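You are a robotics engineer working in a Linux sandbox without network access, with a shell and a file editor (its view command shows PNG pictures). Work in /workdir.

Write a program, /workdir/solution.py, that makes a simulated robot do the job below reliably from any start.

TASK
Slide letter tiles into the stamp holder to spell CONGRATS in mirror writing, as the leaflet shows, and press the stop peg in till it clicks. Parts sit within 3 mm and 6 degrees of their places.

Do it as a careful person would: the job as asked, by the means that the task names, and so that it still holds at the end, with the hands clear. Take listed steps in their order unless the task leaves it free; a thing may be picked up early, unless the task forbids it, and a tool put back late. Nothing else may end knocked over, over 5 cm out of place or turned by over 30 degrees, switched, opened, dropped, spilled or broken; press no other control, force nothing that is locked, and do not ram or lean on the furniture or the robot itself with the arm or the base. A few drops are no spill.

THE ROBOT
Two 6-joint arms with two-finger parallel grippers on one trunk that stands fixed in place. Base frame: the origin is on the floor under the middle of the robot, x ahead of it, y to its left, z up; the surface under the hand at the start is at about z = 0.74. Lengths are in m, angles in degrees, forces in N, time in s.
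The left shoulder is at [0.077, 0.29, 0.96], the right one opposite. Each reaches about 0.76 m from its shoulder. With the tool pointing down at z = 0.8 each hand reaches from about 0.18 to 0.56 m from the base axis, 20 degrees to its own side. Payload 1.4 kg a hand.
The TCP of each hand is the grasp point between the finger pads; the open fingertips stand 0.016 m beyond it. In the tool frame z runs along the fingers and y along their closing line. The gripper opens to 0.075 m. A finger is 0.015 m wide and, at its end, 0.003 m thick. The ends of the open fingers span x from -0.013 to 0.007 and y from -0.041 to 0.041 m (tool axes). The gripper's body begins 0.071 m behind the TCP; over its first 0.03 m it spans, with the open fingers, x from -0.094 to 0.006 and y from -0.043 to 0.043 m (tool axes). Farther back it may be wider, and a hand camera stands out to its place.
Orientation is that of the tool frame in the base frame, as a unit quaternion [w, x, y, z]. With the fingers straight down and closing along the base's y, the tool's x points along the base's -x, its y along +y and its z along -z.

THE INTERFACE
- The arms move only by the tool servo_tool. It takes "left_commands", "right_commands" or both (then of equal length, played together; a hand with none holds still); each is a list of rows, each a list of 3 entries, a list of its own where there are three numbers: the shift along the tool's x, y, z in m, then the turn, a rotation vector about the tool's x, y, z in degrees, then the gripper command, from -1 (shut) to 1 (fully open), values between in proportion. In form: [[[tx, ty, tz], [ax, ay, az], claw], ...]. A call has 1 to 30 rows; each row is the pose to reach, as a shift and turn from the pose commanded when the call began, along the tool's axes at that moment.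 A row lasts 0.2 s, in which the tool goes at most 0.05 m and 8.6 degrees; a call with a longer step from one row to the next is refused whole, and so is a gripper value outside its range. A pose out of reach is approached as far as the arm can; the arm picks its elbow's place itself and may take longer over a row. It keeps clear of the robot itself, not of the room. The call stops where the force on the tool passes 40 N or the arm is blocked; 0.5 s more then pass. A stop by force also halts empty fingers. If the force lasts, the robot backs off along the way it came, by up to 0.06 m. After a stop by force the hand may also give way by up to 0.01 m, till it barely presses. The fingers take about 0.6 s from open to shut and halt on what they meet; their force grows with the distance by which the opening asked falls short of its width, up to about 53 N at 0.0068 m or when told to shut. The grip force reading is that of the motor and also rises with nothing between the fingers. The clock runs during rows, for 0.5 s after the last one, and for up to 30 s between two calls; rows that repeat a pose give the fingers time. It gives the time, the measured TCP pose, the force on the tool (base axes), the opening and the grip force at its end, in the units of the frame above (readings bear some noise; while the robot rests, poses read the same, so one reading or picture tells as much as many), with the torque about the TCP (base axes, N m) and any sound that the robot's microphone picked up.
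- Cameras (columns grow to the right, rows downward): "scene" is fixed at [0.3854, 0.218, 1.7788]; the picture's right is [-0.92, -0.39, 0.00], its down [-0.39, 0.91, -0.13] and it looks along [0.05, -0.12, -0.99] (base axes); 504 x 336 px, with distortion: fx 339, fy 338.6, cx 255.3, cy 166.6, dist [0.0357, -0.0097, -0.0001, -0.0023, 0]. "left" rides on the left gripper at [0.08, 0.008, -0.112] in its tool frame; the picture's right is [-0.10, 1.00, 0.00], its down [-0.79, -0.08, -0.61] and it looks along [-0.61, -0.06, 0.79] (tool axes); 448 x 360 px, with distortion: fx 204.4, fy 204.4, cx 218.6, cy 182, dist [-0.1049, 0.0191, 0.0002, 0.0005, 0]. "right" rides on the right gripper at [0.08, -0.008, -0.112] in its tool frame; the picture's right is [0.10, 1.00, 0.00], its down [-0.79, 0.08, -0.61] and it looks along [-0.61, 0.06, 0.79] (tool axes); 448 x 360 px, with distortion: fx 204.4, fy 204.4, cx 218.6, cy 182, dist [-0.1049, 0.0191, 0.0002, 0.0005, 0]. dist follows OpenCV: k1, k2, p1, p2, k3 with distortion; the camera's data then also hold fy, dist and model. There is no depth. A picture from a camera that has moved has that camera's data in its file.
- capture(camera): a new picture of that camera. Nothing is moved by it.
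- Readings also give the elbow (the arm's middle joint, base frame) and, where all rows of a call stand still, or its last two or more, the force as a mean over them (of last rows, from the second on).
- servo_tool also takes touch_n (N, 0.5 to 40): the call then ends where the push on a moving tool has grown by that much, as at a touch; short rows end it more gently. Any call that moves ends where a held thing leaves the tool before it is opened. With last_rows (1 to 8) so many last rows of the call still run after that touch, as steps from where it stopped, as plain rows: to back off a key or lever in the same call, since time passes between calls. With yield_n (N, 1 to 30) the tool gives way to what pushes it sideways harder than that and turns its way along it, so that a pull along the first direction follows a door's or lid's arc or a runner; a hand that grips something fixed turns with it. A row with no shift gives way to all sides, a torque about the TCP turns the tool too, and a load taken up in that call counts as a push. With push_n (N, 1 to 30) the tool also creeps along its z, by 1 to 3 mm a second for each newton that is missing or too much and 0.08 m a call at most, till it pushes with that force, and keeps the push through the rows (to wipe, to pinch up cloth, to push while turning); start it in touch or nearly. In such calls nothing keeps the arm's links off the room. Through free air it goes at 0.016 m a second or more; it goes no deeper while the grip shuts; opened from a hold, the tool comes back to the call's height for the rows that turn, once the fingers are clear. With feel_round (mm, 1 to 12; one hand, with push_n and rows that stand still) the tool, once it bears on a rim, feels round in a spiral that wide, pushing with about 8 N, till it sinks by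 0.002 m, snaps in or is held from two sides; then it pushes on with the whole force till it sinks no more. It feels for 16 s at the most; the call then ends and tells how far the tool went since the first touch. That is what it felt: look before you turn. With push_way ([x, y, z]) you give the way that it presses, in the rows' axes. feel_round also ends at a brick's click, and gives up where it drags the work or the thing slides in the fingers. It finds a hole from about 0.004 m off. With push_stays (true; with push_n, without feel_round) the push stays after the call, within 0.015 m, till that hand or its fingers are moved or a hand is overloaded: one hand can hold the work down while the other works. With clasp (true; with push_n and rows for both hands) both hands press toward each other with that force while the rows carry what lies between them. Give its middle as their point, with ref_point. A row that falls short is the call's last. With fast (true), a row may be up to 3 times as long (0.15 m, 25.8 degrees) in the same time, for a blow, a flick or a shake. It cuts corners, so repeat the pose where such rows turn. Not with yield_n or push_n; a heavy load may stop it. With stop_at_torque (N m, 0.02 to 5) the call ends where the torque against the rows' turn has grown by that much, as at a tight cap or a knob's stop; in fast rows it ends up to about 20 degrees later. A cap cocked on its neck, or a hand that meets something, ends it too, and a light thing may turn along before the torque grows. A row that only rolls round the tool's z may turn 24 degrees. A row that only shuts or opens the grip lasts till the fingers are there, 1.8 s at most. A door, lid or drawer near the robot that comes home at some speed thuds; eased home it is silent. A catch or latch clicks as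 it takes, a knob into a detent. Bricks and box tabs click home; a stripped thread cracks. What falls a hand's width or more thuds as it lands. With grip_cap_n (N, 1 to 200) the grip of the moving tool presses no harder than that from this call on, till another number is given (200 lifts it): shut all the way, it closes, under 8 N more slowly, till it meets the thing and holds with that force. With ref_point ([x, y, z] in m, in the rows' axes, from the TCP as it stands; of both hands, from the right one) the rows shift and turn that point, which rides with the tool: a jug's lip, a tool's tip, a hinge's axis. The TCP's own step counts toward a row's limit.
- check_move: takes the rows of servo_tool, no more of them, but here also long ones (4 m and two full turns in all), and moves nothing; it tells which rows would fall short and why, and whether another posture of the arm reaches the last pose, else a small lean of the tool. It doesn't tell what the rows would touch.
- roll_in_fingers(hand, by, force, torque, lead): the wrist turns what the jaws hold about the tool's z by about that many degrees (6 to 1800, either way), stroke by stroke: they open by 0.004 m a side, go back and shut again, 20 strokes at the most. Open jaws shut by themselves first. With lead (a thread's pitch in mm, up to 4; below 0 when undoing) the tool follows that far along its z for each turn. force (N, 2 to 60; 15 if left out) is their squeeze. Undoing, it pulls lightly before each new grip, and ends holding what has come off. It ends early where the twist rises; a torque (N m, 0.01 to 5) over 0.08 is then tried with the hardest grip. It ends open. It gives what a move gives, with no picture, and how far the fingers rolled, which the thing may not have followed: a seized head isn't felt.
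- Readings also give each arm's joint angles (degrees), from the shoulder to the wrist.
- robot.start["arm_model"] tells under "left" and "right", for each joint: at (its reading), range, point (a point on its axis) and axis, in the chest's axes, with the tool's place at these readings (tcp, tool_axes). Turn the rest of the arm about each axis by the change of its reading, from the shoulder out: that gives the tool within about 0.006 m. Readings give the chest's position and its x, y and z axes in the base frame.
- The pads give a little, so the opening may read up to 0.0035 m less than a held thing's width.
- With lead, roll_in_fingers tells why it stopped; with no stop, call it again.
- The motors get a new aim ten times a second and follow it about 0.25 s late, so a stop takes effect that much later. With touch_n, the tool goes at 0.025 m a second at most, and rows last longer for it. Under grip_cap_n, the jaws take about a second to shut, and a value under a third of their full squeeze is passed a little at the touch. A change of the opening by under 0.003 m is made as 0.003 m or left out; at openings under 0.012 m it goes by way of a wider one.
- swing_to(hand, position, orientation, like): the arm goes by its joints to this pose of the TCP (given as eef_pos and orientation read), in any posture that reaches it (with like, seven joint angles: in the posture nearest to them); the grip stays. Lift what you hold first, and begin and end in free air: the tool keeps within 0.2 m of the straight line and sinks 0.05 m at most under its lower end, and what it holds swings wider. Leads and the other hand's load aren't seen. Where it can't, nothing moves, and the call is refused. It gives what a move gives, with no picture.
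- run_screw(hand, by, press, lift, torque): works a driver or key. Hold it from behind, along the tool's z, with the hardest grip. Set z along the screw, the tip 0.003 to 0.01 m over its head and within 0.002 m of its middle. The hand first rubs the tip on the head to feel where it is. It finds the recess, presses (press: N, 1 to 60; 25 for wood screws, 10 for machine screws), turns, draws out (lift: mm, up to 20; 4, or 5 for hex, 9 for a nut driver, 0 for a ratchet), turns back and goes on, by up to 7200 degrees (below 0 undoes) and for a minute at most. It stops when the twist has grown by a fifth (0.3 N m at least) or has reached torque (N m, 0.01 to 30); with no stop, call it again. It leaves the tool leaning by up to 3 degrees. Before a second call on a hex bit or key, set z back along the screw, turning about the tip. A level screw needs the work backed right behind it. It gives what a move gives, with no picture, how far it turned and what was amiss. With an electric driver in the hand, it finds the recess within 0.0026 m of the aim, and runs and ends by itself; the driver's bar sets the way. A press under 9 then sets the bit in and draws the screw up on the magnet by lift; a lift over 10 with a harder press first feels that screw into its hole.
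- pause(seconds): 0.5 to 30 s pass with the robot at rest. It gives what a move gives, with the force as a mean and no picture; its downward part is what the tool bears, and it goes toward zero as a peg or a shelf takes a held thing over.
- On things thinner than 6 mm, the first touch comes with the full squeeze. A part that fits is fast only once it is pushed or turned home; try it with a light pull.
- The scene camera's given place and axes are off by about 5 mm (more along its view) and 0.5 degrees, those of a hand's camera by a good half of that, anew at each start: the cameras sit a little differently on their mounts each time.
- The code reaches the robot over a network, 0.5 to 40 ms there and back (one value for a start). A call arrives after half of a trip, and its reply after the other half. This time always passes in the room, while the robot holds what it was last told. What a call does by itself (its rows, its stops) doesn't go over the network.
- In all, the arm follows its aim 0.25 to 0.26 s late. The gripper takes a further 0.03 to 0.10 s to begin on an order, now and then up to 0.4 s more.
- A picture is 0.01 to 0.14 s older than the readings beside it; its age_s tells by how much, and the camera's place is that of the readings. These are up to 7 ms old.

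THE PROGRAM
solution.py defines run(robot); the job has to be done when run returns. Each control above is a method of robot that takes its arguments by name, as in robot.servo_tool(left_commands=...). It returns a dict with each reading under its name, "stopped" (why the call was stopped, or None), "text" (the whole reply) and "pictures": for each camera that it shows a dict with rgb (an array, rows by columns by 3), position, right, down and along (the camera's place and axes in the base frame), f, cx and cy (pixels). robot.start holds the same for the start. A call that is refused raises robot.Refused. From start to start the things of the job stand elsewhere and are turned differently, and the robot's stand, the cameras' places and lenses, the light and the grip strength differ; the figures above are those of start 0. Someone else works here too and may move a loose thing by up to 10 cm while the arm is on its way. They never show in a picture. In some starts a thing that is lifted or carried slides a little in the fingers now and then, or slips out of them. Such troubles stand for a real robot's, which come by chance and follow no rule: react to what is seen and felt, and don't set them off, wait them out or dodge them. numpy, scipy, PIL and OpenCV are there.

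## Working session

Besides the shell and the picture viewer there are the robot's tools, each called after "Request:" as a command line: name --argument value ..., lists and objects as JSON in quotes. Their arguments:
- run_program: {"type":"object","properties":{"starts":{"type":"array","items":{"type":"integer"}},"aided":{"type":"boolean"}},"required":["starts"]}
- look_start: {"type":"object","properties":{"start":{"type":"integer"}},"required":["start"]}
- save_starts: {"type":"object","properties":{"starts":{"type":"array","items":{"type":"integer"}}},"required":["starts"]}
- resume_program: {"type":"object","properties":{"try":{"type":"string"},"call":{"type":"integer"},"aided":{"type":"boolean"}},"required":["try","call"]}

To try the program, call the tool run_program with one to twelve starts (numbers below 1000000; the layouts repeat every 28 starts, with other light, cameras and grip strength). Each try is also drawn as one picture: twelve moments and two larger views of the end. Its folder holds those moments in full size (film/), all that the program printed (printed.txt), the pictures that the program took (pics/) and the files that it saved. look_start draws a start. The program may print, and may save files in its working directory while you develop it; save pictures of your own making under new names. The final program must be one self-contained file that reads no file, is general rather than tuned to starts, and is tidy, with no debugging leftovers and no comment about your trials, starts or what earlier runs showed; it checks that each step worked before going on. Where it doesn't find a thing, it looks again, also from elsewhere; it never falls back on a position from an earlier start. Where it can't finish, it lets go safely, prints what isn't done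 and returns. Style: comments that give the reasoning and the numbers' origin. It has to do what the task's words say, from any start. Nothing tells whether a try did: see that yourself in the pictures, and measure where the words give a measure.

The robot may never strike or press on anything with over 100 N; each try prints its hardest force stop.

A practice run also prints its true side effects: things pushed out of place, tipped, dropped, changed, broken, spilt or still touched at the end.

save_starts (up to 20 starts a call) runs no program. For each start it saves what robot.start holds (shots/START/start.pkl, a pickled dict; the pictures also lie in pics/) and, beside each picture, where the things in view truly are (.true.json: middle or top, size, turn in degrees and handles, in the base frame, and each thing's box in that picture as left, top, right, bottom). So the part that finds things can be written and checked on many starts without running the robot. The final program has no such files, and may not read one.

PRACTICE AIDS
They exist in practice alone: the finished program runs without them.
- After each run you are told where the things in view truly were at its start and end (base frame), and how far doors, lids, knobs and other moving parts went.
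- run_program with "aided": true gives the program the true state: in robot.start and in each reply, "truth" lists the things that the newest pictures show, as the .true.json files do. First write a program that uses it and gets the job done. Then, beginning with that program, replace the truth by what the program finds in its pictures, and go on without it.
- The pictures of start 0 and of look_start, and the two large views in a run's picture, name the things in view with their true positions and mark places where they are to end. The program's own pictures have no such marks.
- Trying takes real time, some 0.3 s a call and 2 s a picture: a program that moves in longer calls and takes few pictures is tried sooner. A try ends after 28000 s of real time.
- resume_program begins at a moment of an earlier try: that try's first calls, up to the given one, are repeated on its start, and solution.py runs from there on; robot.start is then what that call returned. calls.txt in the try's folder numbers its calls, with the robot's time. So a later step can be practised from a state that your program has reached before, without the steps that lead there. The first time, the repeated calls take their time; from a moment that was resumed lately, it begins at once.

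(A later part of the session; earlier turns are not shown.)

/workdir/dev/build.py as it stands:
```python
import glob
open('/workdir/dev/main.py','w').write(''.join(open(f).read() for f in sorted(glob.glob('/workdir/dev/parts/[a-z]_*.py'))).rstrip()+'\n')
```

```bash
cd /workdir; cat dev/parts/g_job.py
```

```text
# -------------------------------------------------------------------------- the job

# Views for the left hand (x, y, z, yaw, tilt, lean); the right one's mirror them. They keep
# high and near the robot, and turn the wrist every way, which brings out the arm's errors.
SURVEY = [(270, 190, 160, 0, -5, 0), (330, 170, 130, 70, 5, -15), (400, 130, 125, -5, 18, 0),
          (400, 60, 115, 60, 0, -22), (410, -10, 115, -115, 0, 22), (310, 80, 110, -30, -20, 0),
          (290, -30, 150, -75, 5, 5), (400, -50, 150, -30, 15, -15)]
SUBSETS = [list(some) for n in range(1, 5) for some in itertools.combinations(range(6), n)]
LEAST_STEP = np.array([0.15, 0.45, 0.45, 0.45, 0.45, 0.45])  # of a joint that breaks loose


class Job:
    def __init__(self, robot):
        self.robot, self.world = robot, World(robot.start)
        self.plan = Planner(self.world)
        self.arms = {hand: Arm(robot, hand) for hand in SIDE}
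        self.picture, self.views = None, []
        self.done, self.lost, self.taken_from = set(), {}, {}
        self.holder_lost, self.upset, self.jammed = True, False, None
        self.home, self.draws, self.fumbles = None, 0, 0

    # ---- moving

    def tool(self, arm):
        return self.world.tool(arm.hand, arm.q, arm.aim)

    def glide(self, arm, tool, step=10):
        arm.follow(self.plan.line(arm.hand, arm.q, tool, step))

    def rise(self, arm, height=28):
        self.glide(arm, raised(self.tool(arm), height))

    def travel(self, arm, tool):
        arm.follow(self.plan.route(arm.hand, arm.q, tool, max(arm.width, arm.opening)))

    def fold(self, arm, q):
        """Go straight by the joints; only for ways high above the table."""
        arm.follow(np.linspace(arm.q, q, int(np.abs(q - arm.q).max() / 5) + 3)[1:])

    def park(self, arm):
        """Fold an arm up over its own foot, out of the other's way."""
        if not arm.parked:
            q = np.array([10.0 * SIDE[arm.hand], -15, 85, 80, 0, 0])
            if self.plan.wall:
                self.travel(arm, self.world.tool(arm.hand, q))
            else:
                self.fold(arm, q)
            arm.swing(q)
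            arm.parked = True

    def use(self, hand):
        self.park(self.arms["left" if hand == "right" else "right"])
        return self.arms[hand]

    def settle(self, arm, goal, point, tolerance):
        """Nudge a frame that rides on the tool to the goal; tells whether it was there already.

        The joints stick and slip, so only those few are moved that help the most.
        """
        for nudges in range(8):
            miss = twist(inv(self.tool(arm) @ point) @ goal) / tolerance
            if np.abs(miss).max() < 1:
                break
            moves = jacobian(arm.hand, arm.q, point) / np.reshape(tolerance, (6, 1))
            steps = np.zeros((len(SUBSETS), 6))
            for step, some in zip(steps, SUBSETS):
                best = np.linalg.lstsq(moves[:, some], miss, rcond=None)[0]
                step[some] = np.sign(best) * np.maximum(np.abs(best), LEAST_STEP[some])
            scatter = (steps != 0) @ (LEAST_STEP / 3 * norm(moves.T)) ** 2
            arm.nudge(steps[np.argmin(norm(miss - steps @ moves.T) ** 2 + scatter)])
        return nudges == 0

    def flex(self, arm, point, force):
        """How far each joint's command must run ahead to exert a force (N) at a point of the tool."""
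        moves = self.tool(arm)[:3, :3] @ jacobian(arm.hand, arm.q, frame(point))[:3]
        return np.degrees(force @ moves) / 1000 / STIFFNESS

    # ---- looking

    def snap(self, arm):
        arm.rest()
        reply = self.robot.capture(camera=arm.hand)
        arm.listen(reply)
        self.picture = Picture(reply["pictures"][arm.hand], arm)
        self.views.append(View(reply["pictures"][arm.hand], arm))
        return self.world.update(self.picture)

    def confirm(self, arm, *names):
        """Take a picture, and make sure that it shows these things where they should be."""
        shares = self.snap(arm)
        for name in names:
            if shares.get(name, 0) <= SEEN:
                if name == "holder":
                    self.holder_lost = True
                elif self.world.carrier(name) != arm.hand:
                    self.lose(name, self.world.pose(name))
                raise Trouble(f"{name} is not where it should be")

    def lose(self, name, pose):
        self.plan.vacated.append(pose[:3, 3])
        self.lost[name] = len(self.views), pose[None, :2, 3]
        del self.world.places[name]

    def survey(self):
        """Look the table over with both hands, and find the holder and the wall."""
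        world, plan, pictures = self.world, self.plan, []
        if "holder" in world.places:
            believed = world.pose("holder")
            world.shake("holder", 60, 20)
        for hand, s in SIDE.items():
            arm = self.use(hand)
            arm.opening = 0
            self.park(arm)
            for view in SURVEY:  # after a failure, the views are varied
                view = view + min(plan.doubt, 1) * plan.random.uniform(-1, 1, 6) * (25, 25, 0, 15, 0, 0)
                x, y, z, yaw, tilt, lean = view * (1, s, 1, s, 1, s)
                self.fold(arm, backward(hand, hanging((x, y, z), yaw, tilt, lean), LOW[2]))
                self.snap(arm)
                pictures.append(self.picture)
        self.holder_lost = world.find_holder(pictures) < FOUND
        for picture in pictures:
            world.update(picture)
        plan.wall = world.find_wall(pictures, [*plan.ground(), (60, 380), (60, -380)])
        if self.holder_lost:
            raise Trouble("the holder was not found")
        if self.home is None or norm((world.pose("holder") - believed)[:3, 3]) > 20:
            self.home, self.draws = world.pose("holder"), 2

    def search(self, name):
        """Look, view by view, at what has not been seen well since the thing went missing."""
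        world, plan = self.world, self.plan
        since, around = self.lost.get(name, (0, plan.ground()))
        spots = combinations(range(135, 790, 30), range(-495, 500, 30), [10]).T
        weights = np.exp(-norm(spots[:, None, :2] - around).min(1) / 100)
        for _ in range(10):
            for view in self.views[since:]:
                tool = world.tool(view.hand, view.q, view.aim)
                weights *= 1 - plan.sight(view, tool[None], spots)[0]
            since = len(self.views)
            lenses = {view.hand: view for view in self.views}.values()
            choices = [plan.viewpoint(view, spots, weights) for view in lenses]
            _, hand, tool = max(choices, key=lambda choice: choice[0])
            arm = self.use(hand)
            self.travel(arm, tool)
            self.snap(arm)
            if not world.carrier(name) and world.find_in_holder(self.picture, name) < FOUND:
                del world.places[name]
            if world.carrier(name):
                return self.confirm(arm, name)
        self.lost[name] = since, plan.ground()
        raise Trouble(f"{name} was not found")

    # ---- handling

    def approach(self, arm, name, hold, back, point, opening):
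        """Bring the hand to a pose on a thing, from a pose farther back; both in its frame.

        The hand is aimed by this point of the thing. False if the thing has been moved.
        """
        world, plan = self.world, self.plan
        pose, point = world.pose(name), frame(point)
        blind = plan.blind(arm.hand, pose @ np.array([hold, back]), name).any()
        self.travel(arm, plan.overlook(arm.hand, arm.q, name) if blind else pose @ back)
        self.confirm(arm, name)
        now = world.pose(name) @ hold
        if (norm((now - pose @ hold)[:3, 3]) > 15
                or np.isinf(plan.cost(arm.hand, now[None], min(opening, NARROW), [name], 0))):
            return False
        if opening != arm.opening:
            arm.grip(opening)
        if blind:
            self.travel(arm, world.pose(name) @ back)
        rider = inv(hold) @ point
        self.settle(arm, world.pose(name) @ back @ rider, rider, (3, 3, 8, 3, 3, 4))
        self.glide(arm, world.pose(name) @ hold, 5)
        for _ in range(3):
            self.confirm(arm, *([] if blind or not opening else [name]))
            if self.settle(arm, world.pose(name) @ point, rider, (2, 2, 1.5, 2, 2, 3)):
                break
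        return True

    def clasp(self, arm, name, hold, opening):
        """Bring the open hand down round a thing and shut it; False if the thing has been moved."""
        arm.opening = opening
        if not self.approach(arm, name, hold, raised(hold, 30), (*hold[:2, 3], 0), opening):
            return False
        arm.grip(0)
        return True

    def draw(self, goal):
        """Draw the holder along the table by its flanks."""
        world, (hand, hold) = self.world, self.plan.haul(goal)
        arm = self.use(hand)
        if not self.clasp(arm, "holder", hold, FULL_WIDTH) or abs(arm.width - 2 * FLANK) > 6:
            raise Trouble("the fingers missed the holder")
        # The pull grows till it slides, at about 14 N. A slight lift keeps the hand from
        # bearing down on it, which would only add to the friction.
        pose, force = world.pose("holder"), 6
        hold, way = inv(pose) @ self.tool(arm), unit((goal - pose)[:3, 3])
        left = (goal - pose)[:3, 3] @ way
        while left > 5 and force < 28:
            q = world.joints(hand, frame(-way * max(left - 10, 0)) @ goal @ hold)
            arm.bear(q, self.flex(arm, TIP * Z, force * way + 3 * Z))
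            pose = self.tool(arm) @ inv(hold)
            before, left = left, (goal - pose)[:3, 3] @ way
            force += 2 * (left > before - 4)
        arm.relax()
        arm.grip(FULL_WIDTH)
        self.plan.vacated.extend(apply(world.pose("holder"), HOLDER.corners))
        world.put("holder", frame((*pose[:2, 3], 0), heading(pose) * Z), flat(4, 2))
        self.rise(arm, 35)
        self.confirm(arm, "holder")

    def make_handy(self):
        """If the holder stands too far off or too near the wall, draw it to a better place."""
        self.draws -= 1
        goal = self.plan.handier()
        if goal is not None:
            self.draw(goal)
        self.draws = 0

    def restore(self):
        """Bring the holder back, since nothing may end over 50 mm from where it stood."""
        way = (self.home - self.world.pose("holder"))[:3, 3]
        if norm(way) < 40:
            return self.done.add("holder")
        for short in (0, 15, 30):
            goal = frame(-short * unit(way)) @ self.home
            if self.plan.haul(goal):
                return self.draw(goal)
        raise Trouble("the holder cannot be put back")

    def take(self, name):
        """Pick a thing up; a tile that no grip can reach is dragged nearer instead."""
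        world, plan = self.world, self.plan
        choice = plan.grip(name)
        if not choice and name == "peg":
            raise Trouble("no grip can bring the peg to its hole")
        if not choice:
            return self.drag(name)
        arm, hold = self.use(choice[0]), choice[1]
        roomy = plan.clearance((world.pose(name) @ hold)[None], WIDE + 8, skip=[name])[0] > 3
        if not self.clasp(arm, name, hold, WIDE if roomy else NARROW):
            return None
        pose = world.pose(name)
        if not 17 < arm.width < 26:
            self.lose(name, pose)
            raise Trouble(f"the fingers missed {name}")
        if name == "peg":  # being round, it counts as square to the jaws
            pose = pose @ turn(Z, heading(inv(pose) @ self.tool(arm) @ turn(Y, 180)))
        plan.vacated.append(pose[:3, 3])
        if world.carrier(name) == "room":
            self.taken_from[name] = pose
        # The jaws centre it and square it up, about all but their closing line.
        local = inv(self.tool(arm)) @ pose
        local[1, 3] = 0
        local = local @ frame(rotation=np.degrees(np.cross(local[1, :3], np.round(local[1, :3]))))
        blind = plan.blind(arm.hand, self.tool(arm)[None], name)[0]
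        world.put(name, local, np.full(6, 0.4), arm.hand)
        world.shake(name, 3 if blind else 1, 0.5)
        self.fumbles = 0
        self.rise(arm)
        if not blind:
            self.confirm(arm, name)

    def drag(self, name):
        """Drag a tile by its top. Pressed near its rear edge, it does not tip."""
        world, way = self.world, self.plan.way_in(name)
        spot = world.pose(name)[:3, 3] + LETTER_Z * Z - 8 * unit(way)
        hand, tool = self.plan.poise(name, spot, way)
        arm, back = self.use(hand), inv(world.pose(name))
        arm.opening = WIDE  # shut fingers would hide it
        hover = back @ raised(tool, 6)
        if self.approach(arm, name, hover, back @ tool @ BACK, apply(back, spot[None])[0], 0):
            tool = raised(world.pose(name) @ hover, -6)
            q = world.joints(hand, tool)
            # Under 4 N, the joints' friction could lift the fingers off it.
            flex = self.flex(arm, TIP * Z, 2 * unit(way) - 4 * Z)
            arm.follow(np.vstack([np.linspace(arm.q, q, 5), np.linspace(q, q + flex, 12),
                                  self.plan.line(hand, q, frame(way) @ tool, 4) + flex]))
            self.rise(arm, 40)
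            self.lose(name, frame(way) @ world.pose(name))
            arm.grip(WIDE)
            self.snap(arm)

    def put_down(self, arm, name, pose):
        """Lower a held thing onto a pose in the room, and leave it there."""
        world = self.world
        self.glide(arm, raised(pose, -3) @ inv(world.local(name)), 5)
        now = world.pose(name, self.tool(arm))
        arm.grip(NARROW)
        world.put(name, frame((*now[:2, 3], pose[2, 3]), heading(now) * Z), flat(2, 2))
        self.rise(arm)

    def stand_down(self, arm, name):
        """Stand a held tile where the next grip can seat it."""
        pose = self.plan.stopover(arm.hand, name)
        self.travel(arm, raised(pose, 25) @ inv(self.world.local(name)))
        self.snap(arm)
        if self.plan.room_at(pose[None, :3, 3], [name])[0] > 26:  # nothing has turned up there
            self.put_down(arm, name, pose)
            self.confirm(arm, name)

    def seat(self, name):
        """Bring a held thing over its seat and put it in."""
        world, arm = self.world, self.use(self.world.carrier(name))
        costs = self.plan.seating(arm.hand, name, inv(world.local(name))[None], 0)
        if np.isinf(costs).all() or (self.fumbles >= 2 and name != "peg"):  # not with this grip
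            return self.put_back(arm, name) if name == "peg" else self.stand_down(arm, name)
        seat = self.plan.seats(name)[costs.argmin()]

        def goal(z, x=0):
            return world.pose("holder") @ frame((x, 0, z)) @ seat

        def tool(z, x=0):
            return goal(z, x) @ inv(world.local(name))

        # It is lined up 4 mm above the hole's rim, or the bay's walls. The knob passes
        # the last tile by under 2 mm, so it comes down a little farther off.
        above, aside, tolerance = ((PIN + 4, 4, (0.8, 0.8, 2, 1.5, 1.5, 10)) if name == "peg"
                                   else (8, 0, (2, 0.7, 2, 1.5, 1.5, 1.5)))
        self.travel(arm, tool(above + 22, aside))
        self.confirm(arm, "holder", name)
        for _ in range(3):
            self.glide(arm, tool(above, aside), 6)
            for _ in range(4):
                self.confirm(arm, "holder", name)
                if self.settle(arm, goal(above), world.local(name), tolerance):
                    break
            arm.clicked = False  # only a click from now on counts
            self.glide(arm, tool(PIN - 5 if name == "peg" else -2), 3)
            x, y, z = self.felt(arm, name)
            if name == "peg":
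                if np.hypot(x - HOLE, y) < 2 and self.press(arm, name):
                    return self.let_go(arm, name, seat, (0.2, 0.2, 1, 0, 0, 0))
                if self.felt(arm, name)[2] > FLOOR - 3:  # the pin has missed, and stands on the floor
                    world.touch(name, arm.hand, arm.q, arm.aim, FLOOR)
            elif z > WALL_TOP - 1:
                world.touch(name, arm.hand, arm.q, arm.aim, WALL_TOP)
            elif x < END - 2 and abs(y) < 3.5:
                pose = frame((x - SET_X) * X) @ seat
                return self.let_go(arm, name, pose, (1.5, 0.7, 0, 0, 0, 2))
        raise Trouble(f"{name} did not go into its seat")

    def felt(self, arm, name):
        """Look at a held thing that has touched the holder; gives its place there."""
        self.world.shake(name, 0.5, 0.5)
        self.world.shake("holder", 0.3, 0.2)
        self.confirm(arm, "holder", name)
        return (inv(self.world.pose("holder")) @ self.world.pose(name, self.tool(arm)))[:3, 3]

    def let_go(self, arm, name, pose, spread):
        """Leave a thing at a pose in the holder."""
        self.world.put(name, pose, spread, "holder")
        arm.grip(NARROW)
        self.rise(arm)
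        self.confirm(arm, name)

    def press(self, arm, name):
        """Press the held peg down, ever harder, till it clicks; tells whether it did."""
        q, flex = arm.q, self.flex(arm, self.world.local(name)[:3, 3], -Z)
        with contextlib.suppress(Trouble):  # at some 30 N the robot may call the arm blocked
            for force in range(6, 37, 3):
                arm.bear(q, force * flex)
                if arm.clicked:
                    break
            arm.relax()
        return arm.clicked

    def slide(self, name):
        """Push a tile along the slot, up against the stop or the tile before it."""
        world = self.world
        hand, pusher = self.plan.push(name)
        arm = self.use(hand)

        def goal(x, z=0):
            return world.pose("holder") @ frame((x, 0, FLOOR + z))

        arm.opening = WIDE
        self.travel(arm, goal(world.local(name)[0, 3] + RUN_UP, 30) @ pusher)
        self.confirm(arm, "holder", name)
        arm.grip(0)
        x = world.local(name)[0, 3] + RUN_UP
        self.glide(arm, goal(x, 16) @ pusher, 6)
        self.settle(arm, goal(x, 16), inv(pusher), (3, 2.5, 4, 4, 4, 5))
        self.glide(arm, goal(x) @ pusher, 6)
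        # The soft arm turns 25 mm into about 10 N, too little to shift the holder if
        # the tile jams; 18 mm past its place press it home.
        before = np.inf
        while x < before - 3:
            self.glide(arm, goal(max(x - 25, PLACES[name] - 18)) @ pusher, 8)
            before, x = x, (inv(world.pose("holder")) @ self.tool(arm) @ inv(pusher))[0, 3]
        world.put(name, frame((max(x, PLACES[name]), 0, FLOOR)), (3, 0.5, 0, 0, 0, 1), "holder")
        world.shake("holder", 1, 0.5)
        self.glide(arm, goal(x + 6) @ pusher, 6)
        self.rise(arm, 35)
        arm.opening = WIDE
        self.travel(arm, self.plan.overlook(hand, arm.q, name))
        self.confirm(arm, "holder")
        world.find_in_holder(self.picture, name)
        self.confirm(arm, name)
        x = world.local(name)[0, 3]
        if x > LIP_END + HALF - 2:  # not yet under the lips, so it can be lifted out
            self.jammed = name
        if x > PLACES[name] + min(1.5 + self.plan.doubt, 3):
            raise Trouble(f"{name} stopped short of its place")
        # From now on its letter helps to place the holder.
        world.put(name, frame((PLACES[name], 0, FLOOR)), (0.5, 0.5, 0, 0, 0, 0.5), "holder")
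        self.done.add(name)

    def recover(self):
        """Lift the working hand clear, and find out whether it still holds its thing."""
        self.upset = False
        for arm in self.arms.values():
            if arm.parked:
                continue
            arm.rest()
            name = self.world.held(arm.hand)
            if name and not (arm.opening == 0 and 15 < arm.width < 34):
                self.lose(name, self.world.pose(name, self.tool(arm)))
            elif name:
                self.world.shake(name, 4, 10)
                self.fumbles += 1
            if not self.world.held(arm.hand) and arm.opening == 0 and arm.width > 5:
                arm.grip(min(arm.width + 16, FULL_WIDTH))
            self.rise(arm, np.clip(85 - self.tool(arm)[2, 3], 0, 45))
            arm.swing(arm.q)
            self.snap(arm)

    def put_back(self, arm, name):
        """Take a held thing back to where it stood."""
        self.travel(arm, raised(self.taken_from[name], 25) @ inv(self.world.local(name)))
        self.put_down(arm, name, self.taken_from[name])

    # ---- the order of things

    def advance(self, name):
        """Take the next step towards having a thing in its place."""
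        carrier = self.world.carrier(name)
        if self.upset:
            self.recover()
        elif self.holder_lost:
            self.survey()
        elif name == "holder":
            self.restore()
        elif carrier in SIDE:
            self.seat(name)
        elif self.draws:
            self.make_handy()
        elif carrier is None:
            self.search(name)
        elif carrier == "holder" and name == "peg" and any(arm.clicked for arm in self.arms.values()):
            self.done.add(name)
        elif carrier == "room" or name in ("peg", self.jammed):
            self.jammed = None
            self.take(name)
        else:
            self.slide(name)

    def finish(self, name):
        """Work on a thing till it is in its place, or till eight steps have failed."""
        self.plan.doubt = 0
        for _ in range(40):
            try:
                self.advance(name)
            except Trouble as trouble:
                print(trouble)
                self.plan.doubt, self.upset = self.plan.doubt + 0.5, True
            if name in self.done or self.plan.doubt >= 4:
                break
        return name in self.done

    def run(self):
        """Go through the leaflet's steps. However they end, empty the hands and fold them away."""
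        parts = [*WORD, "peg"]
        if not all(self.finish(name) for name in parts):
            print("Not put in:", ", ".join(name for name in parts if name not in self.done))
        elif not self.finish("holder"):
            print("The holder is loaded, but not back where it stood")
        if self.upset:
            with contextlib.suppress(Trouble):
                self.recover()
        for hand in SIDE:
            with contextlib.suppress(Trouble):
                if self.world.held(hand):
                    self.put_back(self.use(hand), self.world.held(hand))
        for arm in self.arms.values():
            with contextlib.suppress(Trouble):
                self.park(arm)


def run(robot):
    Job(robot).run()
```

```bash
cd /workdir; cp -r dev/parts dev/parts_pre_tidy; python dev/build.py; cp dev/main.py dev/main_pre_tidy.py; cat dev/ed.py; cat dev/wrap.py; awk 'length>100{print FILENAME":"FNR": "length}' dev/parts/*.py | tr '\n' ' ' | sed 's#dev/parts/##g'
```

```text
def sub(p,a,b):
    s=open(p).read(); assert a in s,(p,a); open(p,'w').write(s.replace(a,b,1))
def between(p,a,b,new):
    s=open(p).read(); i=s.index(a); j=s.index(b,i) if b else len(s); open(p,'w').write(s[:i]+new+s[j:])
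A,B,C,D,E,F,G=('/workdir/dev/parts/%s.py'%n for n in 'a_geom b_shapes c_picture d_world e_plan f_arm g_job'.split())

# ======== development wrapper: logs everything, never steers
import pickle as _pk, copy as _cp, time as _tm, traceback as _tb, sys as _sys
np.set_printoptions(suppress=True, precision=1, linewidth=200)
_LOG = []; _OUT = open('trace.txt', 'w')
def _say(*a): print(*a, file=_OUT, flush=True)
def _truths(tr):
    T = {}
    for t in tr or ():
        n = t['name']; n = n[7].upper() if 'tile' in n else {'stamp holder': 'holder', 'teal stop peg': 'peg'}.get(n, n)
        if n: T[n] = (np.array(t['centre']) * 1e3 - TABLE, t.get('yaw', 0), t.get('tilt', 0), t.get('foot_top_z', [0])[0] * 1e3 - 740)
    return T
class _Robot:
    def __init__(s, r): s.r = r; s.start = r.start; s.Refused = r.Refused; s.n = 0; s.T = {}; s.T0 = {}; s.data = None
    def __getattr__(s, k):
        def f(**kw):
            s.n += 1; r = getattr(s.r, k)(**kw)
            if k == 'capture': s.T.update(_truths(r.get('truth'))); s.T0 = {**s.T, **s.T0}; s.data = r['pictures'][kw['camera']]
            else:
                extra = [l for l in r['text'].split('\n') if not l.startswith(('time', 'left_', 'right_', 'chest', 'head pan', 'left joints', 'right joints', 'stops so far'))]
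                if extra: _say('  call', s.n, k, extra)
                _LOG.append(dict(n=s.n, kind=k, reply={a: b for a, b in r.items() if a not in ('pictures', 'truth')}, kw=kw))
            return r
        return f
_snap = Job.snap
def _snap2(s, arm):
    W = s.world; before = _cp.deepcopy(W.__dict__ | {'lines': None, 'tried': None}); before['cov'] = before['cov'].astype(np.float32)
    out = _snap(s, arm); R = s.robot; f = _sys._getframe(1)
    while f.f_code.co_name in ('confirm', 'felt'): f = f.f_back
    name = f.f_locals.get('name')
    _LOG.append(dict(n=R.n, kind='snap', before=before, data=R.data, hand=arm.hand, q=arm.q, aim=arm.aim, width=arm.width, T=dict(R.T), where=f.f_code.co_name, name=name))
    msg = f'{R.n:4d} {f.f_code.co_name} {arm.hand[0]} {name or ""} w{arm.width:.1f} '
    if name in W.places and 'holder' in W.places and W.carrier(name) in ('room', 'holder', arm.hand):
        P = W.pose(name, s.tool(arm))
        msg += f'share {out.get(name, -1):.2f} h {out.get("holder", -1):.2f} '
        msg += f'inhand {twist(inv(s.tool(arm)) @ P)[:3]} ' if f.f_code.co_name == 'take' else f'est {twist(inv(W.pose("holder")) @ P)} '
        if name in R.T and 'holder' in R.T:
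            h, t = R.T['holder'], R.T[name]
            msg += f'true {apply(turn(Z, -h[1]), (t[0] - h[0])[None])[0][:2]} z{t[3]:.0f} yaw{(t[1] - h[1] + 180) % 360 - 180:.0f} tilt{t[2]:.0f}'
    if f.f_code.co_name != 'survey': _say(msg, 'F', np.array(arm.reply[arm.hand + '_contact_force']), 'strain', arm.aim - arm.q)
    return out
Job.snap = _snap2
_sv = Job.survey
def _sv2(s):
    _say('== survey [] at call', s.robot.n); _sv(s)
    _say('   wall', 0, s.plan.wall[0] * 100, s.plan.wall[1], 'missing', set(SOLIDS) - set(s.world.places))
Job.survey = _sv2
def _step(k):
    g = getattr(Job, k)
    def f(s, *a, **kw):
        _say(f'== {k} {[x for x in a if isinstance(x, str)]} at call {s.robot.n}')
        try: return g(s, *a, **kw)
        except Trouble as e: _say('!! trouble', e) if not getattr(e, 'said', 0) else 0; e.said = 1; raise
    setattr(Job, k, f)
for _k in ('take', 'seat', 'slide', 'stand_down', 'drag', 'recover', 'search', 'draw', 'press', 'put_back'):
    if hasattr(Job, _k): _step(_k)
_run = run
def run(robot):
    t0 = _tm.process_time(); R = _Robot(robot)
    try: _run(R)
    except Exception: _say(_tb.format_exc()); print(_tb.format_exc()[-600:])
    _say('end', {n: (R.T[n][0] - t[0]).round().tolist() for n, t in R.T0.items() if n not in (*WORD, 'peg') and norm(R.T[n][0] - t[0]) > 2})
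    _say('cpu', round(_tm.process_time() - t0), 'calls', R.n)
    _pk.dump(dict(log=_LOG, start={k: v for k, v in robot.start.items()}), open('log.pkl', 'wb'))
b_shapes.py:65: 101 c_picture.py:121: 104 c_picture.py:130: 102 c_picture.py:131: 106 c_picture.py:138: 103 c_picture.py:151: 107 d_world.py:8: 102 d_world.py:68: 114 d_world.py:74: 116 d_world.py:143: 103 d_world.py:223: 110 d_world.py:231: 101 d_world.py:235: 102 d_world.py:245: 102 d_world.py:249: 104 d_world.py:261: 108 d_world.py:265: 113 d_world.py:272: 104 d_world.py:285: 103 d_world.py:286: 108 d_world.py:292: 117 d_world.py:301: 102 d_world.py:308: 110 d_world.py:311: 108 d_world.py:341: 101 d_world.py:355: 101 d_world.py:382: 103 e_plan.py:129: 126 e_plan.py:156: 106 e_plan.py:174: 107 e_plan.py:191: 101 e_plan.py:228: 117 e_plan.py:231: 120 e_plan.py:233: 119 e_plan.py:258: 103 e_plan.py:346: 130 e_plan.py:350: 111 g_job.py:74: 102 g_job.py:115: 104 g_job.py:336: 102 g_job.py:452: 102 
```

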